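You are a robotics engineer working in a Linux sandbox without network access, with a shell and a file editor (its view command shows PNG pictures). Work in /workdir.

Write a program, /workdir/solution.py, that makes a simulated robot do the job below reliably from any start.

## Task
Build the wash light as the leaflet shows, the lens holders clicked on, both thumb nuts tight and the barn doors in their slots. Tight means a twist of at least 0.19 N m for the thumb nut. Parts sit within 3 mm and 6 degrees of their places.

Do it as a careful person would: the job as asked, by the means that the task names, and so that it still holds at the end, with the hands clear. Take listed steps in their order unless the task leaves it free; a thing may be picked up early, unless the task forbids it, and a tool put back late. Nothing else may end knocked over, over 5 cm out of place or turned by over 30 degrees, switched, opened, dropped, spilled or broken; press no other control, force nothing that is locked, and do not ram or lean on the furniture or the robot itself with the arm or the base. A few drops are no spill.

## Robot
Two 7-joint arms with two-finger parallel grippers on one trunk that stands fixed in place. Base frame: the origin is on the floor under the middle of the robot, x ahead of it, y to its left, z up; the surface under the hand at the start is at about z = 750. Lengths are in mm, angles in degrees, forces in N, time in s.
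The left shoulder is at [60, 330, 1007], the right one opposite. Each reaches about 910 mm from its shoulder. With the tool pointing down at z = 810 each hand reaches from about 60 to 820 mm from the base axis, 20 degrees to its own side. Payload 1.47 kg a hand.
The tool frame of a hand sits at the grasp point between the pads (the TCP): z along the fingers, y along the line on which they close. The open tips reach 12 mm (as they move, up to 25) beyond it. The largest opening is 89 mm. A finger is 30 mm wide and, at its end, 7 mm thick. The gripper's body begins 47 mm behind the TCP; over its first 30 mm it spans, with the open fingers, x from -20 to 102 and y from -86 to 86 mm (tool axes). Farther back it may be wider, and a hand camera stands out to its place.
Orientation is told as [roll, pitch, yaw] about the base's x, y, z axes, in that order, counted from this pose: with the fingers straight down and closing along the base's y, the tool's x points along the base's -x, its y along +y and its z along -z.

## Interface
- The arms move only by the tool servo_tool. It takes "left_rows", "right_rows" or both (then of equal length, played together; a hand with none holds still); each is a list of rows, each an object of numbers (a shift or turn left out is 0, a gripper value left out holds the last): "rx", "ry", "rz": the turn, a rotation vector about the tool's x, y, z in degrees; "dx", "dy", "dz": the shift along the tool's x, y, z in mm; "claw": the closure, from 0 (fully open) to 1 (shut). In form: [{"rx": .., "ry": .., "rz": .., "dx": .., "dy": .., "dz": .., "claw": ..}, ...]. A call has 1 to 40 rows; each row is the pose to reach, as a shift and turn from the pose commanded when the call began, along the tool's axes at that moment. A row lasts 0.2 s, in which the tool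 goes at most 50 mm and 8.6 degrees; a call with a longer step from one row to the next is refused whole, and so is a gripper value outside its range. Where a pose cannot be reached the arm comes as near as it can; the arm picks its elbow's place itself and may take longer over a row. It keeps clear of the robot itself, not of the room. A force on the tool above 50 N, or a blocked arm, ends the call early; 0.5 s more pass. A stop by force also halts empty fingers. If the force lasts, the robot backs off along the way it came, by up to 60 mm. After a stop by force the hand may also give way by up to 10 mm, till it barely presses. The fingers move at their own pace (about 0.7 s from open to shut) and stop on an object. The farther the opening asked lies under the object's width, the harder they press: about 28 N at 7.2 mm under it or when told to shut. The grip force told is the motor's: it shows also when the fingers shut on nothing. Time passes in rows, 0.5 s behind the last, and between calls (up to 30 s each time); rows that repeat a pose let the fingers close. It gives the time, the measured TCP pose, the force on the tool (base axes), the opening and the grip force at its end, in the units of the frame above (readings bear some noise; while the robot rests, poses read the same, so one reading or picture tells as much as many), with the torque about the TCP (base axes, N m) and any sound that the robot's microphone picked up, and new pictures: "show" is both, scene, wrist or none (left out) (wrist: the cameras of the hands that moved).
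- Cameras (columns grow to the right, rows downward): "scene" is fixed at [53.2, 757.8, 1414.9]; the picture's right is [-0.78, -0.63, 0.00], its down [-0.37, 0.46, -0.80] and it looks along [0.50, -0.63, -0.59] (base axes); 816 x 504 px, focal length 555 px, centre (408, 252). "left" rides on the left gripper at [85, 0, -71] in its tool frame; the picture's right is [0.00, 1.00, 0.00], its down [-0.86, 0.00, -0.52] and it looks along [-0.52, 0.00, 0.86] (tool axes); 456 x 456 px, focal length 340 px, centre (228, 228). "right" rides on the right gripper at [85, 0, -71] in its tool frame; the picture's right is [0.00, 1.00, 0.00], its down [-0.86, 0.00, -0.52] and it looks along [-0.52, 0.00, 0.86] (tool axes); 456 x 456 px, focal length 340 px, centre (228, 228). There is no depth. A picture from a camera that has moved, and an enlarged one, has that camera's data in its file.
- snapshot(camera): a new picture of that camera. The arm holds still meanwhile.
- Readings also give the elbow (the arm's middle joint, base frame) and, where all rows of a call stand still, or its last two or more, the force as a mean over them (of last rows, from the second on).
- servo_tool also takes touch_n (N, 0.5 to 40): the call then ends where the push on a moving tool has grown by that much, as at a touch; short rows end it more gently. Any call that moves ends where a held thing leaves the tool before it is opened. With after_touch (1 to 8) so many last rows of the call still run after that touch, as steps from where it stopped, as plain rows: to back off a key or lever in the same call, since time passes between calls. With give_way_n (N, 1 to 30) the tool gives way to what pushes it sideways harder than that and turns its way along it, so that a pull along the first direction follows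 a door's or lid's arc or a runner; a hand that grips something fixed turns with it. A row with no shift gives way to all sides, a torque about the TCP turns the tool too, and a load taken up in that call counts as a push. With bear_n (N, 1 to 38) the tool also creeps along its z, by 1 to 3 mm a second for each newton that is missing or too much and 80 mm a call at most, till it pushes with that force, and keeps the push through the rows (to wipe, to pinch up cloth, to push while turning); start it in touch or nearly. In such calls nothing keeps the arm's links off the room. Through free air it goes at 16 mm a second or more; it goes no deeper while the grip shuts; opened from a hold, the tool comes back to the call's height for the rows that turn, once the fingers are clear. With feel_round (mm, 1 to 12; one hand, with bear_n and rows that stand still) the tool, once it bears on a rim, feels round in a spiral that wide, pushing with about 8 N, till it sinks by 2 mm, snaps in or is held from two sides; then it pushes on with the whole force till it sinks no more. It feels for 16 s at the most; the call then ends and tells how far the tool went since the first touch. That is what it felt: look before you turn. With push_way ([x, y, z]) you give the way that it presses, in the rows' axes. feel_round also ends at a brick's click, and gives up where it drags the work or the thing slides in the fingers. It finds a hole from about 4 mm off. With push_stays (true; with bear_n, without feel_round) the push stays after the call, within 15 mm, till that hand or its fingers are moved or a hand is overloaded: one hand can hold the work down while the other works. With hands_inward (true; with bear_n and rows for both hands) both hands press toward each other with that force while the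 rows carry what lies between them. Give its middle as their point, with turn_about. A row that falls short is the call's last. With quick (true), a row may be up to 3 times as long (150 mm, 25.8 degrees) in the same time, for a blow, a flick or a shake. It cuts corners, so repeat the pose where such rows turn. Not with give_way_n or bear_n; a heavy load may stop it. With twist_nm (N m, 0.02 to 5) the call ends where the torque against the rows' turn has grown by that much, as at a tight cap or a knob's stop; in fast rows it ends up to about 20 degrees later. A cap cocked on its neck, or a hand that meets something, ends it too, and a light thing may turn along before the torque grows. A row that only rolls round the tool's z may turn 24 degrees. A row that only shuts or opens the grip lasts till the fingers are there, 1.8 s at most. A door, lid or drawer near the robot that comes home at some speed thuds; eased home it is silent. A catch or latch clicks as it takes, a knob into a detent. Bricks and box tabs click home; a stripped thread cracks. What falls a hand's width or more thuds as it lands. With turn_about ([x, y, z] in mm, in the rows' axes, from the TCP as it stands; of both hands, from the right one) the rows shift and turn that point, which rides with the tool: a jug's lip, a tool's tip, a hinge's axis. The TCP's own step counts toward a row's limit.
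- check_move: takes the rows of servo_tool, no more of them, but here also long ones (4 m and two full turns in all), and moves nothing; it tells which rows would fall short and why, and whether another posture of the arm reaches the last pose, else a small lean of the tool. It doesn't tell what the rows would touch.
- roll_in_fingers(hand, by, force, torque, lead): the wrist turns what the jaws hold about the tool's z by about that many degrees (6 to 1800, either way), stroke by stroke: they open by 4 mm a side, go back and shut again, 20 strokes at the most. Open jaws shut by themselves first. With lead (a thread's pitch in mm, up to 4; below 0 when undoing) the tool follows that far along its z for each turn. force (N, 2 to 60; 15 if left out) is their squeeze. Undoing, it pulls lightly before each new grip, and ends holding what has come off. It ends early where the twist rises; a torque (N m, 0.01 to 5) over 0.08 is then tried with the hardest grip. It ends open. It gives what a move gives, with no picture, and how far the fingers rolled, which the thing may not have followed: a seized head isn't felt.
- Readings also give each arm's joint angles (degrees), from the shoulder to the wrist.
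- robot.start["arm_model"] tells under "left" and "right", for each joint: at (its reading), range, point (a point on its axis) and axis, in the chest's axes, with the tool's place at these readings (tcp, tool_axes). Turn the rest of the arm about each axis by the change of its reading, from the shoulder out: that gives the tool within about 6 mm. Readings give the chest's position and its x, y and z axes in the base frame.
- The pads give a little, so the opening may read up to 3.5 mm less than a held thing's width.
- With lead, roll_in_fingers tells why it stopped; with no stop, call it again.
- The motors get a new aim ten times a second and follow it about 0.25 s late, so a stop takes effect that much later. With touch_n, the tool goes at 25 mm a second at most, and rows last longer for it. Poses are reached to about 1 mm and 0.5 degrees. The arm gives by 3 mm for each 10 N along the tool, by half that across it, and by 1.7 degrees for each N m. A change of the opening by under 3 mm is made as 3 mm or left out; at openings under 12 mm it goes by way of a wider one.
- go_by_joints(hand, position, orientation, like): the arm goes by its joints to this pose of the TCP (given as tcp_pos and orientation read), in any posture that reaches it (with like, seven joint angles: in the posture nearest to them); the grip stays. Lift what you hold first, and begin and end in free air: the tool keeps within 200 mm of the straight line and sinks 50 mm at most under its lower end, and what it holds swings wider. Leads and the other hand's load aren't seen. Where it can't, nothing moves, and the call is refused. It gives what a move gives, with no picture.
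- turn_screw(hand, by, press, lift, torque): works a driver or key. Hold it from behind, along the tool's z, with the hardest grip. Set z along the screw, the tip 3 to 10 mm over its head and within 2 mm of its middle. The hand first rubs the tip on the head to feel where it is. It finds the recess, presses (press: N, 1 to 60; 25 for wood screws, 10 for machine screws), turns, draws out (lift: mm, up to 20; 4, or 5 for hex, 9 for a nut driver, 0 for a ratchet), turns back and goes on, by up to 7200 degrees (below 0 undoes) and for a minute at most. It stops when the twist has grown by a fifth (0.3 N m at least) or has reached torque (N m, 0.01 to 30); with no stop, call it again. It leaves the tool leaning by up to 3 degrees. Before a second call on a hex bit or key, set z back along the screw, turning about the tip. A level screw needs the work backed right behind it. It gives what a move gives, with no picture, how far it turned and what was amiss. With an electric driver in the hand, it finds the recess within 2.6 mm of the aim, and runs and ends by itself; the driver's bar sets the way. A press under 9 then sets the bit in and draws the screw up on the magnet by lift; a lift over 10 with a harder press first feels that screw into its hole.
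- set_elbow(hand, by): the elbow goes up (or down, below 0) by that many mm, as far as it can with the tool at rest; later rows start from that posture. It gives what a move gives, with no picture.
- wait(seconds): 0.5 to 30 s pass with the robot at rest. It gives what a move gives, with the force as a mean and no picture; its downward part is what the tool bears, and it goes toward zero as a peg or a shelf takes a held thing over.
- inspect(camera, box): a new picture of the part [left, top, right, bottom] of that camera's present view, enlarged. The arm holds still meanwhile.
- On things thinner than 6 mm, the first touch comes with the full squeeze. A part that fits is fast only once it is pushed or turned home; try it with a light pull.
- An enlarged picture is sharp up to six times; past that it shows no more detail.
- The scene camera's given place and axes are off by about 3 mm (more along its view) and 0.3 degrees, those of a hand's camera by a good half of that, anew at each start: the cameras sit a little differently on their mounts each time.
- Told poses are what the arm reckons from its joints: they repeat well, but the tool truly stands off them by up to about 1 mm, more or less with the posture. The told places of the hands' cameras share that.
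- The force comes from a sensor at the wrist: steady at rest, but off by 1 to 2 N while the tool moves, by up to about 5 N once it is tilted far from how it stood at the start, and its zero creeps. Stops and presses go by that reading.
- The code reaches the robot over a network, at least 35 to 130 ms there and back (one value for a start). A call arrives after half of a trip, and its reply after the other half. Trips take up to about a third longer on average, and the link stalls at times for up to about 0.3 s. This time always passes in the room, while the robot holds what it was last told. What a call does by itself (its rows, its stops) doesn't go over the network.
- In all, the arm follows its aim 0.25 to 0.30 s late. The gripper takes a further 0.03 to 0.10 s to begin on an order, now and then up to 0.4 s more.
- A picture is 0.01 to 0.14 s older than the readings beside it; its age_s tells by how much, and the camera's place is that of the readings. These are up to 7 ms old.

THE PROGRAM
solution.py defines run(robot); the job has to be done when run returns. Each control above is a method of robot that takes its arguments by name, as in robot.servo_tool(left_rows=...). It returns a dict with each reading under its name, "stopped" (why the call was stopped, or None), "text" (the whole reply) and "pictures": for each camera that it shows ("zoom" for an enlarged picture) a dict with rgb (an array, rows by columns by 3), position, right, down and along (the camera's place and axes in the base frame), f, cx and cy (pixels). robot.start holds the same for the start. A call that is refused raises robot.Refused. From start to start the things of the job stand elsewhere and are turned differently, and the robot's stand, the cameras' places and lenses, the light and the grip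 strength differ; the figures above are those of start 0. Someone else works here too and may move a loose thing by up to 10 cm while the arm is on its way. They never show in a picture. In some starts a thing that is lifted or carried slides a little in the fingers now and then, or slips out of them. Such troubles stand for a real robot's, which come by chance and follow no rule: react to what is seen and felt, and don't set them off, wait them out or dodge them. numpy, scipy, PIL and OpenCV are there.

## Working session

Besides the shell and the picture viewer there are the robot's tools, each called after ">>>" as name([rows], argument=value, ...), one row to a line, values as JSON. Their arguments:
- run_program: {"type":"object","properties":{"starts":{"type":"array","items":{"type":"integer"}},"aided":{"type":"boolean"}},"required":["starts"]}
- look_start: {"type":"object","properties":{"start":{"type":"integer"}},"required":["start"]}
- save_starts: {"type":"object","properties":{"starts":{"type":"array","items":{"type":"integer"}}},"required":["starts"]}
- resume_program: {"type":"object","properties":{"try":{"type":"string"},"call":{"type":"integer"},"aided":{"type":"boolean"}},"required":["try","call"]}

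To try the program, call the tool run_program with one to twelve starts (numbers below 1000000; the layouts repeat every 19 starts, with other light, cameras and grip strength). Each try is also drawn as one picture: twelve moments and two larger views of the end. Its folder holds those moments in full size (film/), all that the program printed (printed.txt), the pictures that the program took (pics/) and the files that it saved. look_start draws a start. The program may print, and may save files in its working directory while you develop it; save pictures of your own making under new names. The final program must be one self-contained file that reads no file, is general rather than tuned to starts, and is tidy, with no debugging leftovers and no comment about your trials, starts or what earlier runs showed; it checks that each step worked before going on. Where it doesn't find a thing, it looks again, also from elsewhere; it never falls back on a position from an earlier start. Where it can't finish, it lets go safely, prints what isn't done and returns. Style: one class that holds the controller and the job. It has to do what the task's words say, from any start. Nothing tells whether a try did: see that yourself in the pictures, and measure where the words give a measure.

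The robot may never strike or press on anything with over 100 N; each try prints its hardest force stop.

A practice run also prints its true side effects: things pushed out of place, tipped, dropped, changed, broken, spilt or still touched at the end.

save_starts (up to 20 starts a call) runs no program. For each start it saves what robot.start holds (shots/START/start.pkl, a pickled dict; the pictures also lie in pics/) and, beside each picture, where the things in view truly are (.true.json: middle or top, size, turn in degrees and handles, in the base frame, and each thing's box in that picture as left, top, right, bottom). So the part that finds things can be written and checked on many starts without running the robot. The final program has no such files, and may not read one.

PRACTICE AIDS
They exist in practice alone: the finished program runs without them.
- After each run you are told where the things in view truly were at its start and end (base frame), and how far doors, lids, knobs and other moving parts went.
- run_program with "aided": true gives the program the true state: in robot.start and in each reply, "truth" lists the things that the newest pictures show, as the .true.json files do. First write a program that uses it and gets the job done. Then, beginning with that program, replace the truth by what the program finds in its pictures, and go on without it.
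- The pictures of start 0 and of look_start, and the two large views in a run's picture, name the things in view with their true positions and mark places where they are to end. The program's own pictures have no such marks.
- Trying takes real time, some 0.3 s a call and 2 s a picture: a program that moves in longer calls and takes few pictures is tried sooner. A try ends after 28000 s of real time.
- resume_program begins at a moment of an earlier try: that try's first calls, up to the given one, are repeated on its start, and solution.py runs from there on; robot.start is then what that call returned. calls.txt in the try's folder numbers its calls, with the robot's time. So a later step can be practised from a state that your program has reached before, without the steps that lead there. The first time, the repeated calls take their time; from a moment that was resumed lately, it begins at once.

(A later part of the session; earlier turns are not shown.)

>>> run_program(starts=[22,24,27,30], aided=true)

```text
start 22: the program ran to its end; ended at 478 s after 224 calls; force stops 0; side effects: none; picture: runs/023_start22/film.png
truly, at the start (base frame, mm): wash light housing middle [561.0, 84.0, 800.0], turned -93.0 degrees; frosted lens middle [494.0, -88.0, 758.0], turned 164.0 degrees; frosted lens middle [350.0, -127.0, 758.0], turned 79.0 degrees; frosted lens middle [599.0, -97.0, 758.0], turned -132.0 degrees; frosted lens middle [728.0, -32.0, 758.0], turned -175.0 degrees; front cover middle [661.0, 417.0, 774.0], turned -115.0 degrees; cover spacer middle [450.0, 38.0, 765.0], turned 162.0 degrees; cover spacer middle [489.0, 353.0, 765.0], turned 174.0 degrees; long barn door middle [643.0, -249.0, 800.0], turned -110.0 degrees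; long barn door middle [606.0, -235.0, 800.0], turned -110.0 degrees; short barn door middle [567.0, -221.0, 800.0], turned -110.0 degrees; short barn door middle [529.0, -208.0, 800.0], turned -110.0 degrees; lens holder middle [549.0, 251.0, 760.0], turned -156.0 degrees; lens holder middle [470.0, 269.0, 760.0], turned -11.0 degrees; lens holder middle [686.0, 123.0, 760.0], turned -133.0 degrees; lens holder middle [687.0, 188.0, 760.0], turned 152.0 degrees
truly, at the end (base frame, mm): wash light housing middle [561.0, 84.0, 800.0], turned -93.0 degrees; frosted lens middle [580.0, 112.0, 827.0], turned -95.0 degrees; frosted lens middle [522.0, 115.0, 827.0], turned 16.0 degrees; frosted lens middle [577.0, 54.0, 827.0], turned -165.0 degrees; front cover middle [529.0, 157.0, 820.0], turned 113.0 degrees; cover spacer middle [546.0, 25.0, 821.0], turned 77.0 degrees; cover spacer middle [553.0, 145.0, 821.0], turned 166.0 degrees; long barn door middle [643.0, -249.0, 800.0], turned -110.0 degrees; long barn door middle [606.0, -235.0, 800.0], turned -110.0 degrees; short barn door middle [567.0, -221.0, 800.0], turned -110.0 degrees; short barn door middle [529.0, -208.0, 800.0], turned -110.0 degrees; lens holder middle [580.0, 112.0, 816.0], turned 25.0 degrees; lens holder middle [522.0, 115.0, 816.0], turned 105.0 degrees; thumb nut middle [418.0, 120.0, 760.0], turned 179.0 degrees; thumb nut middle [412.0, -19.0, 760.0], turned 76.0 degrees
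DROP 212 cover share 0.91 in housing frame [-72. -36. 115.]
Trying again: it slipped out of the fingers.
  search cover [524. 140. 882.]
Traceback (most recent call last):
  File "solution.py", line 1968, in run
    EXPERIMENT(w)
    ~~~~~~~~~~^^^
  File "solution.py", line 2015, in EXPERIMENT
    w.build()
    ~~~~~~~^^
  File "solution.py", line 1868, in build
    self.advance()
    ~~~~~~~~~~~~^^
  File "solution.py", line 1851, in advance
    self.search(lost.kind, self.last_seen[lost.kind.name])
    ~~~~~~~~~~~^^^^^^^^^^^^^^^^^^^^^^^^^^^^^^^^^^^^^^^^^^^
  File "solution.py", line 2028, in search
    return _search(w, kind, spot)
  File "solution.py", line 1172, in search
    if self.look_round(kind, spot):
       ~~~~~~~~~~~~~~~^^^^^^^^^^^^
  File "solution.py", line 1164, in look_round
    frame = locate(kind, views, self.things(), self.heights(), self.top, near, self.rng)
  File "solution.py", line 857, in locate
    table, core = outline_table(kind), -grown(-heights, 6)
                  ~~~~~~~~~~~~~^^^^^^
  File "solution.py", line 742, in outline_table
    table.append(rows[np.linspace(0, len(rows) - 1, samples).astype(int), :6] - np.r_[middle_of(kind), 0, 0, 0])
                 ~~~~^^^^^^^^^^^^^^^^^^^^^^^^^^^^^^^^^^^^^^^^^^^^^^^^^^^^^^^^
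IndexError: index 0 is out of bounds for axis 0 with size 0

start 24: the program ran to its end; ended at 1463 s after 491 calls; force stops 0; side effects: none; picture: runs/023_start24/film.png
truly, at the start (base frame, mm): wash light housing middle [673.0, -138.0, 800.0], turned -15.0 degrees; frosted lens middle [570.0, -285.0, 758.0], turned 35.0 degrees; frosted lens middle [447.0, -242.0, 758.0], turned 31.0 degrees; frosted lens middle [530.0, 95.0, 758.0], turned 158.0 degrees; frosted lens middle [493.0, -408.0, 758.0], turned 93.0 degrees; front cover middle [734.0, 256.0, 774.0], turned -88.0 degrees; cover spacer middle [483.0, 146.0, 765.0], turned -129.0 degrees; cover spacer middle [530.0, -4.0, 765.0], turned -138.0 degrees; long barn door middle [787.0, -371.0, 800.0], turned -117.0 degrees; long barn door middle [752.0, -353.0, 800.0], turned -117.0 degrees; short barn door middle [715.0, -334.0, 800.0], turned -117.0 degrees; short barn door middle [679.0, -316.0, 800.0], turned -117.0 degrees; lens holder middle [544.0, 207.0, 760.0], turned -59.0 degrees; lens holder middle [475.0, -117.0, 760.0], turned 52.0 degrees; lens holder middle [770.0, 53.0, 760.0], turned 155.0 degrees; lens holder middle [624.0, 10.0, 760.0], turned -37.0 degrees
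truly, at the end (base frame, mm): 
Trying again: it is not where it was.
  search lens holder [624.  10. 760.]
  noted lens holder [709.  35. 760.] tilt 0
  TRUE held cover spacer [ 9.6  0.1 13.9] tilt 16 0
  TRUE held cover spacer [ 4.2 -0.3  4. ] tilt 67 0
Trying again: it does not sit right.
  search spacer [ 612. -133.  821.]
  noted spacer [ 605. -114.  821.] tilt 1
take up spacer ('right', 'side', 8.3, 16, 32, 'slant', 1)
  search spacer [ 480. -160.  765.]
  noted spacer [ 480. -160.  765.] tilt 0
DROP 295 cover share 0.32 in housing frame [-18. 340.  14.]
Trying again: it slipped out of the fingers.
  search cover [743. 158. 801.]
  noted cover [741. 171. 767.] tilt 0
DROP 332 thumb nut share 0.43 in housing frame [-164.  106.   12.]
Trying again: it slipped out of the fingers.
  search thumb nut [563.   1. 775.]
  noted thumb nut [552.  -1. 760.] tilt 1
  TRUE held cover spacer [-0.5 -0.2 53.9] tilt 0 0
DROP 381 thumb nut share 0.50 in housing frame [-13. 129.  87.]
Trying again: it slipped out of the fingers.
  search thumb nut [672. -28. 857.]
  noted thumb nut [678. -23. 760.] tilt 1
  TRUE held cover spacer [-0.6  0.2 54. ] tilt 0 0
Trying again: it does not sit right.
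  search short barn door [ 753. -171.  875.]
Trying again: the short barn door is not to be seen.
Not done: long barn door not built in, long barn door not built in, short barn door not built in, short barn door not built in

start 27: the program ran to its end; ended at 1218 s after 422 calls; force stops 0; side effects: none; picture: runs/023_start27/film.png
truly, at the start (base frame, mm): wash light housing middle [565.0, -62.0, 800.0], turned 90.0 degrees; frosted lens middle [442.0, -364.0, 758.0], turned -148.0 degrees; frosted lens middle [459.0, -206.0, 758.0], turned -101.0 degrees; frosted lens middle [309.0, 110.0, 758.0], turned -156.0 degrees; frosted lens middle [372.0, -121.0, 758.0], turned 176.0 degrees; front cover middle [592.0, 280.0, 774.0], turned 104.0 degrees; cover spacer middle [328.0, -28.0, 765.0], turned -44.0 degrees; cover spacer middle [409.0, -52.0, 765.0], turned -5.0 degrees; long barn door middle [639.0, -291.0, 800.0], turned -89.0 degrees; long barn door middle [599.0, -292.0, 800.0], turned -89.0 degrees; short barn door middle [557.0, -292.0, 800.0], turned -89.0 degrees; short barn door middle [517.0, -293.0, 800.0], turned -89.0 degrees; lens holder middle [269.0, 242.0, 760.0], turned -45.0 degrees; lens holder middle [439.0, 273.0, 760.0], turned -90.0 degrees; lens holder middle [563.0, 98.0, 760.0], turned -70.0 degrees; lens holder middle [425.0, 147.0, 760.0], turned 28.0 degrees
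truly, at the end (base frame, mm): wash light housing middle [565.0, -62.0, 800.0], turned 90.0 degrees; frosted lens middle [547.0, -33.0, 827.0], turned -133.0 degrees; frosted lens middle [604.0, -33.0, 827.0], turned 34.0 degrees; frosted lens middle [605.0, -91.0, 827.0], turned -156.0 degrees; frosted lens middle [547.0, -91.0, 827.0], turned 86.0 degrees; front cover middle [576.0, -62.0, 829.0], turned -91.0 degrees; cover spacer middle [576.0, -122.0, 821.0], turned 101.0 degrees; long barn door middle [515.0, -61.0, 875.0], turned -91.0 degrees; long barn door middle [634.0, -62.0, 875.0], turned 90.0 degrees; short barn door middle [577.0, 22.0, 875.0], turned 179.0 degrees; short barn door middle [575.0, -148.0, 875.0], turned -1.0 degrees; thumb nut middle [576.0, -2.0, 849.0], turned 154.0 degrees; thumb nut middle [576.0, -122.0, 849.0], turned -67.0 degrees
DROP 220 cover share 0.48 in housing frame [226. -36.  70.]
   [221] servo_tool stopped=None heard=thud
Trying again: it slipped out of the fingers.
  search cover [611. 138. 882.]
  noted cover [612. 150. 767.] tilt 0
DROP 261 thumb nut share 0.34 in housing frame [ 18. 255.  14.]
Trying again: it slipped out of the fingers.
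  search thumb nut [336. -61. 774.]
  noted thumb nut [327. -54. 760.] tilt 0
DROP 309 thumb nut share 0.98 in housing frame [ -7.  -5. 123.]
Trying again: it slipped out of the fingers.
  search thumb nut [579. -96. 877.]
  noted thumb nut [579. -84. 851.] tilt 11
take up thumb nut ('right', 'top', 19.3, 25, 41, 'slant', 11)
  TRUE held cover spacer [ 1.   1.  53.5] tilt 0 0
The wash light is built.

start 30: the program ran to its end; ended at 1549 s after 512 calls; force stops 0; side effects: none; picture: runs/023_start30/film.png
truly, at the start (base frame, mm): wash light housing middle [632.0, -5.0, 800.0], turned -178.0 degrees; frosted lens middle [470.0, -357.0, 758.0], turned 148.0 degrees; frosted lens middle [578.0, -153.0, 758.0], turned 113.0 degrees; frosted lens middle [380.0, -313.0, 758.0], turned 69.0 degrees; frosted lens middle [440.0, -212.0, 758.0], turned 91.0 degrees; front cover middle [735.0, 399.0, 774.0], turned -17.0 degrees; cover spacer middle [444.0, 77.0, 765.0], turned 64.0 degrees; cover spacer middle [556.0, 213.0, 765.0], turned 158.0 degrees; long barn door middle [687.0, -237.0, 800.0], turned -86.0 degrees; long barn door middle [647.0, -241.0, 800.0], turned -86.0 degrees; short barn door middle [606.0, -244.0, 800.0], turned -86.0 degrees; short barn door middle [566.0, -247.0, 800.0], turned -86.0 degrees; lens holder middle [459.0, 318.0, 760.0], turned 6.0 degrees; lens holder middle [401.0, 159.0, 760.0], turned 35.0 degrees; lens holder middle [503.0, 409.0, 760.0], turned 179.0 degrees; lens holder middle [500.0, 112.0, 760.0], turned 1.0 degrees
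truly, at the end (base frame, mm): wash light housing middle [607.0, 9.0, 800.0], turned -175.0 degrees; front cover middle [605.0, 21.0, 829.0], turned -175.0 degrees; short barn door middle [520.0, 13.0, 875.0], turned -85.0 degrees
DROP 221 cover share 0.53 in housing frame [ -62. -230.   34.]
Trying again: it slipped out of the fingers.
  search cover [678. 214. 801.]
  noted cover [680. 220. 767.] tilt 0
DROP 261 thumb nut share 0.62 in housing frame [  20. -111.   94.]
   [262] servo_tool stopped=None heard=thud
Trying again: it slipped out of the fingers.
  search thumb nut [577. 125. 874.]
  noted thumb nut [575. 127. 760.] tilt 1
  TRUE held cover spacer [-1.1 -2.2 53.7] tilt 0 0
DROP 311 thumb nut share 0.48 in housing frame [205. 106.  41.]
Trying again: it slipped out of the fingers.
  search thumb nut [410. -93. 801.]
  noted thumb nut [410. -99. 760.] tilt 0
  TRUE held cover spacer [ 1.9 -0.2 53.8] tilt 0 0
  shown [ 0.14 -0.21 -1.1  -0.13 -0.08] 0.73 202
  shown [ 0.59 -0.56 -1.49 -0.08  0.12] 0.75 209
  search short barn door [460. 200. 786.]
  noted short barn door [426. 180. 753.] tilt 92
take up short barn door ('left', 'foot', 18.1, 40, 56, 'slant', 2)
  TRUE held short barn door [-0.1 -0.8 -1.9] tilt 45 45
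  shown [ 0.7  -0.32 -2.36 -0.22  0.21] 0.74 203
  TRUE held short barn door [-1.1  0.1  1.7] tilt 0 0
Trying again: it does not sit right.
  search short barn door [692.  28. 875.]
Trying again: the short barn door is not to be seen.
Not done: long barn door not built in, long barn door not built in, short barn door not built in
```

```bash
cd /workdir; wc -l src/*.py; ls runs | tail -20; cat build.py; cat src/a_head.py src/a_poses.py src/b0.py
```

```text
    20 src/a_head.py
    56 src/a_poses.py
   133 src/b0.py
   183 src/c_vision.py
   100 src/d_find.py
   219 src/e_hand.py
   165 src/e_locate.py
   550 src/f_robot.py
   473 src/g_job.py
  1899 total
019_start21
019_start25
019_start28
019_start31
020_start20
020_start23
020_start26
020_start29
021_start20
021_start23
021_start26
021_start29
022_start21
022_start25
022_start28
022_start31
023_start22
023_start24
023_start27
023_start30
"""python3 build.py final | dev [state file] [experiment file]"""
import sys,glob,base64,re
src=''.join(open(f).read() for f in sorted(glob.glob('/workdir/src/*.py')))
if sys.argv[1]=='final':
    src=''.join(l for l in src.splitlines(True) if '#DEV' not in l)
else:
    src+=open('/workdir/dev_tail.py').read()
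    st=[a for a in sys.argv[2:] if a.endswith('.pkl')]
    src+='STATE=%r\n'%(base64.b64encode(open(st[0],'rb').read()).decode() if st else None)
    for a in sys.argv[2:]:
        if a.endswith('.py'):src+=open(a).read()
open('/workdir/solution.py','w').write(src);compile(src,'s','exec');print(len(src.splitlines()),'lines')
"""Build the wash light: lens holders, lenses, spacers, cover, thumb nuts, barn doors.

Every part is found in the hand cameras' pictures and measured by fitting the outline of a
small model to the edges in them. A part in the fingers and the place it goes to are measured
in the same picture, and the last millimetres are made by touch.

Lengths are mm, angles degrees, poses 4 x 4 matrices in the base frame. A part's own frame
has its origin under the middle of its foot.
"""
import collections
import contextlib
import functools
import itertools
from types import SimpleNamespace

import cv2
import numpy as np
from scipy import ndimage
from scipy.spatial.transform import Rotation


# ---------------------------------------------------------------- poses and pictures

def pose(xyz=(0, 0, 0), yaw=0.0, pitch=0.0, roll=0.0):
    frame = np.eye(4)
    frame[:3, :3] = Rotation.from_euler("xyz", [roll, pitch, yaw], degrees=True).as_matrix()
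    frame[:3, 3] = xyz
    return frame


def inverse(frame):
    return np.linalg.inv(frame)


def apply(frame, points):
    return np.asarray(points, float) @ frame[:3, :3].T + frame[:3, 3]


def shifted(frame, xyz):
    return pose(xyz) @ frame


def heading(frame):
    """The turn of a frame about the vertical, taken from its y axis."""
    return np.degrees(np.arctan2(-frame[0, 1], frame[1, 1]))


def slant(frame):
    return np.degrees(np.arccos(np.clip(frame[2, 2], -1, 1)))


def wrap(angle, period=360.0):
    return (angle + period / 2) % period - period / 2


def apart(a, b):
    """Level distance between two points."""
    return float(np.hypot(a[0] - b[0], a[1] - b[1]))


def camera_of(picture):
    camera = np.eye(4)
    camera[:3] = np.stack([picture[key] for key in ("right", "down", "along", "position")], 1)
    return camera


def project(view, points):
    """Pixel (column, row) and depth of points of the base frame."""
    local = apply(inverse(view.camera), points)
    depth = np.maximum(local[..., 2], 1e-3)
    return local[..., :2] / depth[..., None] * view.f + view.centre, depth


def sample(image, pixels, blend=cv2.INTER_LINEAR):
    grid = np.clip(pixels - 0.5, -9999, 9999).astype(np.float32)
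    return cv2.remap(image, grid[..., 0], grid[..., 1], blend, borderMode=cv2.BORDER_CONSTANT)


# ---------------------------------------------------------------- models of the parts

def piece(form, a, b, low, high, at, bevel, tone, flare=0.0):
    """One solid of a model. Its tone is 1 if it is lighter than what lies behind it, -1 if
    darker, 0 if either, and None if its outline is of no use for measuring."""
    return SimpleNamespace(form=form, a=a, b=b, low=low, high=high, x=at[0], y=at[1],
                           bevel=bevel, tone=tone, flare=flare)


def disc(radius, low, high, at=(0, 0), bevel=0.0, tone=0):
    return piece("disc", radius, radius, low, high, at, bevel, tone)


def hole(radius, low, high, at=(0, 0), bevel=0.0, tone=0):
    return piece("hole", radius, radius, low, high, at, bevel, tone)


def block(half_x, half_y, low, high, at=(0, 0), bevel=0.0, tone=0, flare=0.0):
    """A box; its half length grows by flare from its foot to its top."""
    return piece("block", half_x, half_y, low, high, at, bevel, tone, flare)


def raised(model, frame):
    """A model shifted to a frame's origin."""
    x, y, z = frame[:3, 3]
    return [piece(p.form, p.a, p.b, p.low + z, p.high + z, (p.x + x, p.y + y), p.bevel, p.tone) for p in model]


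def ring(radius, count=12, at=(0, 0)):
    angle = np.arange(count) * 2 * np.pi / count
    return radius * np.c_[np.cos(angle), np.sin(angle)] + at


def grid(*axes):
    return np.array(list(itertools.product(*axes)), float)


def border(half_x, half_y):
    return np.vstack([grid((-half_x, half_x), np.linspace(-0.8, 0.8, 4) * half_y),
                      grid(np.linspace(-0.8, 0.8, 5) * half_x, (-half_y, half_y))])


def door(name, half_foot, half_top):
    model = [block(half_foot, 1, 17.5, 71.6, tone=-1, flare=half_top - half_foot),
             block(half_foot, 2.5, 13.3, 18.5, bevel=1, tone=-1), block(20, 2, 0, 15, tone=-1)]
    return SimpleNamespace(name=name, colour="black", length=half_top, model=model,
                           solid=[block(max(half_foot, half_top), 3, 0, 72)],
                           width=2.0, tips=44.0, opening=17, foot=11.0, foot_width=40.0,
                           entry=11.0, entered=4.0, stop=0.0, turns=HALF_TURN, symmetry=HALF_TURN)


def is_door(kind):
    return kind is SHORT_DOOR or kind is LONG_DOOR


def seated(kind, off):
    """Whether a part that is so far off its seat is in it; a thumb nut only has to sit on its stud."""
    return off is not None and np.hypot(*off[:2]) < 2.5 and off[2] < (NUT.entry if kind is NUT else 3.0)


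LEDS = grid((-29, 29), (-29, 29))
STUDS = grid((-60, 60), (0,))
SOCKETS = [(0, -58, 0), (0, 58, 0), (-86, 0, 90), (86, 0, 90)]
BOARD, STUD_TOP, PLATE, SOCKET_TOP, RACK_FLOOR = 56.0, 101.0, 34.0, 45.0, 14.0
COVER_FOOT, THREAD = 55.0, 3.5
ANY_TURN, HALF_TURN = tuple(range(0, 360, 15)), (0, 180)

# A kind of thing has a model for measuring, a solid for keeping clear of it and a pattern for
# finding it: (colour, height, points in plan). A part also has the width and the height above
# its foot at which the fingertips take it, and the opening with which they come.
HOUSING = SimpleNamespace(
    name="housing",
    model=[block(80, 54, BOARD - 0.8, BOARD, tone=1)] + [disc(5.4, 60.7, 60.7, at) for at in LEDS]
    + [disc(3, BOARD, STUD_TOP, at, tone=None) for at in STUDS],
    solid=[block(87, 66, 0, BOARD), block(105, 18, 0, 48), block(94, 3, 0, 43, (0, 82))]
    + [block(3, 42, 0, 43, (x, 42)) for x in (-91, 91)] + [disc(4, 0, STUD_TOP, at) for at in STUDS],
    pattern=[("pale", BOARD, np.vstack([border(74, 49), grid((-8, 8), (-8, 8))])),
             ("dim", BOARD - 1, border(84, 58)), ("bare", 30, border(120, 104))])
COVER = SimpleNamespace(
    name="cover", colour="any", width=20.0, tips=PLATE + 2.5, opening=40, entry=15.0, entered=3.0, stop=0.0,
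    turns=ANY_TURN, symmetry=HALF_TURN,
    model=[block(93, 65, 0, PLATE, tone=None), block(93, 65, PLATE, PLATE), disc(10, PLATE, 48, bevel=0.8, tone=-1)]
    + [block(*((6, 24) if turn else (24, 6)), PLATE, SOCKET_TOP, (x, y), tone=-1) for x, y, turn in SOCKETS]
    + [hole(15.45, PLATE - 1.5, PLATE, at) for at in LEDS] + [hole(3.4, PLATE - 1.5, PLATE, at) for at in STUDS],
    solid=[block(93, 65, 0, PLATE), disc(10, 0, 48)]
    + [block(*((6, 24) if turn else (24, 6)), 0, SOCKET_TOP, (x, y)) for x, y, turn in SOCKETS],
    pattern=[("grey", PLATE, np.vstack([grid((-80, -55, 55, 80), (-55, -38, 38, 55)), grid((0,), (-30, 30))])),
             ("dark", SOCKET_TOP - 3, np.vstack([grid((-86, 86), (-15, 0, 15)), grid((-15, 0, 15), (-58, 58))])),
             ("bare", PLATE / 2, border(110, 82))])
RACK = SimpleNamespace(
    name="door rack",
    model=[block(44.8, 77.5, 0, RACK_FLOOR, bevel=0.8), block(44.5, 77.4, RACK_FLOOR - 0.3, RACK_FLOOR - 0.3)]
    + [block(20.7, 2.7, 25, 25, (0, y), tone=-1) for y in (-60, -20, 20, 60)],
    solid=[block(45, 78, 0, 25)],
    pattern=[("brown", RACK_FLOOR, grid((-38, -15, 15, 38), (-72, -42, 0))),
             ("bare", 10, np.vstack([grid((-35, 0, 35), (-92,)), grid((-60, 60), (-75, -50))]))])
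HOLDER = SimpleNamespace(
    name="lens holder", colour="black", width=35.5, tips=6.5, opening=54, foot=8.5, foot_width=35.5,
    entry=5.0, entered=2.5, stop=0.0, turns=ANY_TURN, symmetry=ANY_TURN,
    model=[disc(18, 0, 20, bevel=0.5, tone=-1)], solid=[disc(18, 0, 20)],
    pattern=[("dark", 18, np.vstack([ring(15), ring(11, 6)])), ("bare", 12, ring(27, 16))])
LENS = SimpleNamespace(
    name="lens", colour="grey", width=36.0, tips=8.8, opening=54, foot=5.5, foot_width=27.6,
    entry=7.5, entered=2.2, stop=0.0, turns=ANY_TURN, symmetry=ANY_TURN,
    model=[disc(13.8, 0, 8, bevel=0.8), disc(18, 7, 16, bevel=0.4)], solid=[disc(18, 0, 16)],
    pattern=[("pale", 14, np.vstack([ring(14), ring(6, 4)])), ("bare", 11, ring(25, 16))])
SPACER = SimpleNamespace(
    name="spacer", colour="grey", width=16.0, tips=10.0, opening=36, foot=13.0, foot_width=16.0,
    entry=45.0, entered=33.0, stop=22.0, turns=ANY_TURN, symmetry=ANY_TURN,
    model=[disc(8, 0, 30, bevel=0.5), hole(3.4, 0, 30, bevel=1, tone=1)], solid=[disc(8, 0, 30)],
    pattern=[("grey", 27, ring(6, 8)), ("bare", 24, ring(15, 16))])
NUT = SimpleNamespace(
    name="thumb nut", colour="brass", width=25.3, tips=8.0, opening=44, foot=6.5, foot_width=18.0,
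    entry=12.0, entered=8.5, stop=THREAD, turns=ANY_TURN, symmetry=ANY_TURN,
    model=[disc(9, 0, 8), disc(12.2, 8, 20), hole(3.5, 0, 20, tone=1)], solid=[disc(13, 0, 20)],
    pattern=[("brass", 18, np.vstack([ring(9.5, 8), ring(6, 4)])), ("bare", 14, ring(19, 16))])
SHORT_DOOR, LONG_DOOR = door("short barn door", 45.6, 30), door("long barn door", 73.9, 79.3)
HOLDER_INSIDE = [hole(14.6, 3, 20, bevel=0.8), hole(9, 0, 2, tone=-1)]
SPACER_TOP = [disc(7.8, 30, 30), hole(3.6, 29, 30, bevel=0.5, tone=1)]
RACKED = [(SHORT_DOOR, -60), (SHORT_DOOR, -20), (LONG_DOOR, 20), (LONG_DOOR, 60)]


YOKE = np.c_[grid(range(-60, 61, 10), (83,)), [32.0] * 13]

# The leaflet's steps: which kind of part goes where in the housing's frame.
STEPS = [[(HOLDER, pose((*at, BOARD))) for at in LEDS],
         [(LENS, pose((*at, BOARD + 12.5))) for at in LEDS],
         [(SPACER, pose((*at, BOARD))) for at in STUDS],
         [(COVER, pose((0, 0, COVER_FOOT)))],
         [(NUT, pose((*at, COVER_FOOT + PLATE))) for at in STUDS],
         [(SHORT_DOOR if turn else LONG_DOOR, pose((x, y, COVER_FOOT + PLATE), turn)) for x, y, turn in SOCKETS]]
```

```bash
cd /workdir; cat src/c_vision.py src/d_find.py
```

```text
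# ---------------------------------------------------------------- fitting models to edges

def widening(piece, z):
    return 1 + piece.flare / piece.a * (z - piece.low) / max(piece.high - piece.low, 1)


def filled(model, points, margin=-0.3):
    """Which points (in the model's frame) lie in its material, grown by the margin."""
    inside = np.zeros(points.shape[:-1], bool)
    for piece in model:
        x, y, z = points[..., 0] - piece.x, points[..., 1] - piece.y, points[..., 2]
        if piece.form == "hole":
            inside &= ~((x * x + y * y < (piece.a - margin) ** 2) & (z > piece.low - 1) & (z < piece.high + 1))
            continue
        grow = margin - piece.bevel / 2
        level = (z > piece.low - grow) & (z < piece.high + grow)
        if piece.form == "disc":
            inside |= level & (x * x + y * y < (piece.a + grow) ** 2)
        else:
            inside |= level & (abs(x) < piece.a * widening(piece, z) + grow) & (abs(y) < piece.b + grow)
    return inside


def perimeter(piece, gap):
    """Points round a piece's plan, and the level normals that point out of the material."""
    if piece.form == "block":
        points, normals = [], []
        for nx, ny in ((1, 0), (0, 1), (-1, 0), (0, -1)):
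            out, along = (piece.a, piece.b) if nx else (piece.b, piece.a)
            count = max(2, int(2 * along / gap))
            run = (np.arange(count) + 0.5) / count * 2 * along - along
            points.append(np.c_[nx * out - ny * run, ny * out + nx * run])
            normals.append(np.tile([nx, ny], (count, 1)))
        return np.vstack(points) + [piece.x, piece.y], np.vstack(normals).astype(float)
    angle = np.linspace(0, 2 * np.pi, max(20, int(2 * np.pi * piece.a / gap)), endpoint=False)
    radial = np.c_[np.cos(angle), np.sin(angle)]
    return radial * piece.a + [piece.x, piece.y], -radial if piece.form == "hole" else radial


def upright_edges(piece, eye):
    """Where the walls of a piece turn away from the eye: (point, normal) in plan."""
    middle = np.array([piece.x, piece.y])
    to_eye = eye[:2] - middle
    if piece.form == "disc" and np.hypot(*to_eye) > piece.a + 3:
        base, spread = np.arctan2(to_eye[1], to_eye[0]), np.arccos(piece.a / np.hypot(*to_eye))
        normals = [np.array([np.cos(a), np.sin(a)]) for a in (base - spread, base + spread)]
        return [(middle + piece.a * n, n) for n in normals]
    if piece.form == "block":
        corners = [np.array(s) * [piece.a, piece.b] for s in itertools.product((1, -1), repeat=2)]
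        return [(middle + c, np.sign(c)) for c in corners if np.prod((to_eye - c) * np.sign(c)) < 0]
    return []


def outline(model, eye, gap):
    """Points on the model's silhouette: rows of place, tangent, outward normal and tone."""
    rows = [np.zeros((0, 10))]
    for piece in (p for p in model if p.tone is not None):
        plan, normal = perimeter(piece, gap)
        zero, bevel = np.zeros((len(plan), 1)), piece.bevel
        profile = [(bevel, piece.low, -90, -45), (0, piece.low + bevel, -45, 0),
                   (0, piece.high - bevel, 0, 45), (bevel, piece.high, 45, 90)]
        for inset, z, *slopes in profile[2:] if piece.form == "hole" and piece.low else profile:
            place = np.c_[(plan - inset * normal) * [widening(piece, z), 1], zero + z]
            faces = [np.c_[normal * np.cos(s), zero + np.sin(s)] for s in np.radians(slopes)]
            seen = [np.sum(face * (eye - place), 1) > 0 for face in faces]
            row = np.c_[place, -normal[:, 1], normal[:, 0], zero, faces[0] + faces[1], zero + piece.tone]
            rows.append(row[seen[0] != seen[1]])
        for (x, y), out in upright_edges(piece, eye):
            for z in np.arange(piece.low + bevel + 1, piece.high - bevel - 0.9, gap):
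                here, above = x * widening(piece, z), x * widening(piece, z + 1)
                rows.append([[here, y, z, above - here, 0, 1, *out, 0, piece.tone]])
    return np.vstack(rows)


def sight_lines(points, eye):
    """Points along the way from each of these points toward the eye."""
    way = (eye - points) / np.linalg.norm(eye - points, axis=1, keepdims=True)
    return points[:, None] + way[:, None] * np.arange(1, 120, 1.3)[:, None]


def edge_profiles(model, frame, view, blockers, reach, gap):
    """The visible outline points and, across each, how strong an edge the picture has."""
    eye = apply(inverse(frame), view.camera[:3, 3])
    rows = outline(model, eye, gap)
    pixels, depth = project(view, apply(frame, rows[:, :3]))
    keep = sample(view.open, pixels[None])[0] > 0.99 if len(rows) else np.zeros(0, bool)
    rows, pixels, depth = rows[keep], pixels[keep], depth[keep]
    sight = sight_lines(rows[:, :3], eye)
    hidden = filled(model, sight).any(1)
    for other, other_frame in blockers:
        hidden |= filled(other, apply(inverse(other_frame) @ frame, sight), 0.5).any(1)
    tangent = project(view, apply(frame, rows[:, :3] + 0.1 * rows[:, 3:6]))[0] - pixels
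    outward = project(view, apply(frame, rows[:, :3] + 0.1 * rows[:, 6:9]))[0] - pixels
    length = np.linalg.norm(tangent, axis=1)
    keep = ~hidden & (length * depth / view.f > 0.02)
    if keep.sum() < 3:
        return None
    rows, pixels, scale = rows[keep], pixels[keep], view.f / depth[keep]
    tangent = tangent[keep] / length[keep, None]
    normal = tangent[:, ::-1] * [1, -1]
    normal *= np.where(np.sum(normal * outward[keep], 1) < 0, -1, 1)[:, None]
    span = int(2 * min(reach * np.median(scale), 70)) + 8
    across = pixels[:, None] + normal[:, None] * (np.arange(-span, span + 1) / 2)[:, None]
    colour = sum(sample(view.smooth, across + side * tangent[:, None]) for side in (-1, 0, 1)) / 3
    slope = ndimage.gaussian_filter1d(colour, 1.3, axis=1, order=1) * 2
    strength = np.linalg.norm(slope, axis=2)
    strength[slope.sum(2) * rows[:, 9:] > 0] = 0
    strength[sample(view.open, across) < 0.5] = 0
    contrast = strength / (2.5 + 0.03 * np.linalg.norm(colour, axis=2))
    return SimpleNamespace(points=rows[:, :3], pixels=pixels, normal=normal, scale=scale,
                           strength=strength, contrast=contrast, span=span)


def edge_peaks(found):
    """Offsets (pixels) of the edges across each outline point, and their weights."""
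    before, here, after = found.strength[:, :-2], found.strength[:, 1:-1], found.strength[:, 2:]
    peak = (here > before) & (here >= after) & (found.contrast[:, 1:-1] > 1)
    fine = 0.5 * (before - after) / np.minimum(before - 2 * here + after, -1e-6)
    offset = (np.arange(1, 2 * found.span) - found.span + np.clip(fine, -0.5, 0.5)) / 2
    return offset, peak * np.minimum(found.contrast[:, 1:-1], 8)


def coarse_step(sets, spread):
    """The change of the parameters that lays the most outline points on edges."""
    rng = np.random.default_rng(0)
    best = np.zeros((1, len(spread)))
    for width, blur, count in ((1.0, 1.6, 2500), (0.3, 0.8, 1200), (0.1, 0.4, 600)):
        tries = best[rng.integers(len(best), size=count)] + rng.normal(size=(count, len(spread))) * spread * width
        tries = np.vstack([best, tries])
        score = np.zeros(len(tries))
        for found in sets:
            merit = np.clip(found.contrast - 0.6, 0, 2.5)
            size = max(1, int(2 * blur * np.median(found.scale)))
            merit = ndimage.uniform_filter1d(ndimage.maximum_filter1d(merit, size, axis=1), size + 1, axis=1)
            some = np.arange(0, len(merit), 1 + len(merit) // 250)
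            index = np.clip(np.rint(2 * tries @ found.slope[some].T).astype(int) + found.span, 0, 2 * found.span)
            score += merit[some, index].mean(1) * len(merit)
        score *= 1 - 0.01 * np.sum((tries / spread) ** 2, 1)
        best = tries[np.argsort(-score)[:12]]
    return best[0]


def fit(model, views, place, spread, blockers=(), reach=8.0, gap=1.5):
    """Fit the parameters x of place(x, view), a pose of the model, to the views.

    x is expected to be zero within spread. The result's support is the share of the visible
    outline that lies on an edge, and its error the uncertainty that is left of x.
    """
    spread = np.array(spread, float)
    x = np.zeros(len(spread))
    result = SimpleNamespace(x=x, frame=place(x, views[0]), support=0.0, count=0, error=spread)
    for coarse, width in ((True, reach), (False, 2.5), (False, 1.5)):
        sets = []
        for view in views:
            frame = place(x, view)
            found = edge_profiles(model, frame, view, blockers, width, gap)
            if found:
                moved = [project(view, apply(place(x + 0.01 * e, view), found.points))[0] for e in np.eye(len(x))]
                found.slope = np.stack([np.sum((m - found.pixels) * found.normal, 1) * 100 for m in moved], 1)
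                found.offset, found.weight = edge_peaks(found)
                sets.append(found)
        if not sets:
            return result
        step = coarse_step(sets, spread) if coarse else np.zeros(len(x))
        for tolerance in (0.8, 0.6, 0.45, 0.35, 0.3):
            matrix, vector = np.diag(spread ** -2.0), -(x + step) / spread ** 2
            hits = []
            for found in sets:
                miss = found.offset - (found.slope @ step)[:, None]
                allowed = np.maximum(tolerance * found.scale, 2.0 * tolerance)[:, None]
                weight = found.weight * np.exp(-0.5 * (miss / allowed) ** 2)
                chosen = np.arange(len(miss)), weight.argmax(1)
                hits.append((weight[chosen] > 0) & (abs(miss[chosen]) < 1.6 * allowed[:, 0]))
                trust = np.minimum(found.weight[chosen], 3) / 3 * np.exp(-0.5 * (miss[chosen] / allowed[:, 0]) ** 2)
                matrix = matrix + (found.slope.T * trust) @ found.slope
                vector = vector + (found.slope.T * trust) @ miss[chosen]
            step = step + np.linalg.solve(matrix, vector)
        x = x + step
    hits = np.concatenate(hits)
    return SimpleNamespace(x=x, frame=place(x, views[0]), support=float(hits.mean()), count=int(hits.sum()),
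                           error=np.sqrt(np.diag(np.linalg.inv(matrix))))


# ---------------------------------------------------------------- finding things by colour

def ramp(value, zero, one):
    return np.clip((value - zero) / (one - zero), 0, 1)


def bench_colour(smooth):
    """The colour of the green bench top in a picture, or None if it shows too little of it."""
    red, green, blue = smooth.reshape(-1, 3)[::7].T
    bench = (green > 1.2 * red) & (green > 0.9 * blue) & (blue > red) & (green > 40)
    return np.median(np.c_[red, green, blue][bench], 0) if bench.mean() > 0.04 else None


def colours(view):
    """How far each pixel is of each colour, judged against the bench top."""
    if view.colours is None:
        red, green, blue = np.moveaxis(view.smooth / view.bench * [0.69, 1.0, 0.87], 2, 0).astype(np.float32) + 0.02
        dark = ramp(np.maximum(red, green), 0.5, 0.33)
        bare = ramp(green / red, 1.17, 1.3) * ramp(blue / green, 1.25, 1.1) * ramp(green, 0.2, 0.35)
        brown = ramp(green / red, 0.8, 0.7)
        grey = ramp(green / red, 1.27, 1.15) * ramp(blue / red, 0.7, 0.85) * ramp(red, 0.35, 0.55)
        pale, bluish = grey * ramp(red, 0.7, 1.0), ramp(blue / green, 1.3, 1.6)
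        view.colours = dict(dark=dark, bare=bare, brown=brown, grey=grey, pale=pale, dim=(1 - pale) * (1 - bare),
                            black=np.maximum(dark, grey * ramp(red, 1.2, 0.95)) * (1 - bluish),
                            any=1 - bare, blue=bluish,
                            brass=ramp(blue / green, 0.72, 0.58) * ramp(green / red, 0.58, 0.68))
    return view.colours


def plane_warp(view, z, corner, cell):
    """The perspective map from the cells of a level plane to the pixels of a view."""
    lens = np.array([[view.f, 0, view.centre[0] - 0.5], [0, view.f, view.centre[1] - 0.5], [0, 0, 1]])
    return lens @ inverse(view.camera)[:3] @ np.array([[0, cell, corner[0]], [cell, 0, corner[1]], [0, 0, z], [0, 0, 1]])


def plan_view(views, colour, z, corner, shape, cell):
    """A map (rows along x) of a colour on a level plane; steep views count most."""
    total, weights = np.zeros(shape, np.float32), np.full(shape, 1e-3, np.float32)
    xs, ys = corner[0] + cell * np.arange(shape[0])[:, None], corner[1] + cell * np.arange(shape[1])
    for view in views:
        seen = cv2.warpPerspective(np.dstack([colours(view)[colour], view.open]), plane_warp(view, z, corner, cell),
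                                   shape[::-1], flags=cv2.INTER_LINEAR | cv2.WARP_INVERSE_MAP)
        eye, along = view.camera[:3, 3], view.camera[:3, 2]
        ahead = (xs - eye[0]) * along[0] + (ys - eye[1]) * along[1] + (z - eye[2]) * along[2] > 0
        weight = seen[..., 1] * ahead / (1 + ((xs - eye[0]) ** 2 + (ys - eye[1]) ** 2) / (eye[2] - z) ** 2) ** 3
        total += weight * seen[..., 0]
        weights += weight
    return total / weights


def matches(pattern, views, floor, middle, half, count):
    """Where in a region of a level floor a pattern shows best: (score, frame), best first."""
    size = max(abs(points).max() for _, _, points in pattern)
    cell = 2.0 if size < 40 else 3.0
    rim = int(1.5 * size / cell) + 2
    rows, columns = (int(2 * h / cell) for h in half)
    corner = np.subtract(middle[:2], half)
    maps = [plan_view(views, colour, floor + z, corner - rim * cell, (rows + 2 * rim, columns + 2 * rim), cell)
            for colour, z, _ in pattern]
    best, turns = np.zeros((rows, columns), np.float32), np.zeros((rows, columns))
    for turn in range(0, 360, 5) if size >= 40 else (0,):
        score = 1.0
        for chart, (_, _, points) in zip(maps, pattern):
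            cells = np.rint(points @ pose(yaw=turn)[:2, :2].T / cell).astype(int) + rim
            score = score * sum(chart[i:i + rows, j:j + columns] for i, j in cells) / len(cells)
        turns[score > best] = turn
        best = np.maximum(best, score)
    best **= 2 / len(maps)
    peaks = np.argwhere((best == ndimage.maximum_filter(best, int(size / cell) * 2 + 1)) & (best > 0.15))
    found = [(float(best[i, j]), pose([*(corner + cell * np.array([i, j])), floor], turns[i, j])) for i, j in peaks]
    return sorted(found, key=lambda match: -match[0])[:count]


def nudged(frame, x):
    """A frame shifted by two or three numbers and, with a fourth, turned about its own upright."""
    x = np.r_[x, 0, 0]
    return shifted(frame, x[:3]) @ pose(yaw=x[3])


def measure(kind, frame, views, spread=4.0, blockers=()):
    """Fit a thing that stands near this frame: the best fit of the views that see it most steeply."""
    top = apply(frame, (0, 0, kind.model[0].high))
    views = [view for view in views if sample(view.open, project(view, top[None, None])[0])[0, 0] > 0.5] or views
    views = sorted(views, key=lambda view: apart(view.camera[:3, 3], top))[:3]
    square = kind.model[0].form == "block" and slant(frame) < 5
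    spreads = (spread, spread, 0.4, spread * 0.6) if square else (spread, spread)
    fits = [fit(kind.model, [view], lambda x, _: nudged(frame, x), spreads, blockers, reach=2.5 * spread + 2)
            for view in views]
    return max(fits, key=lambda found: found.support * min(found.count, 40))


def with_yoke(frame, views):
    """The housing's frame, turned so that its y axis points to the yoke."""
    def seen_through(side):
        pixels = [(view, project(view, apply(side, YOKE)[None])[0]) for view in views]
        return max(np.mean(sample(colours(view)["bare"] * view.open, at)) for view, at in pixels)

    return min((frame, frame @ pose(yaw=180)), key=seen_through)
```

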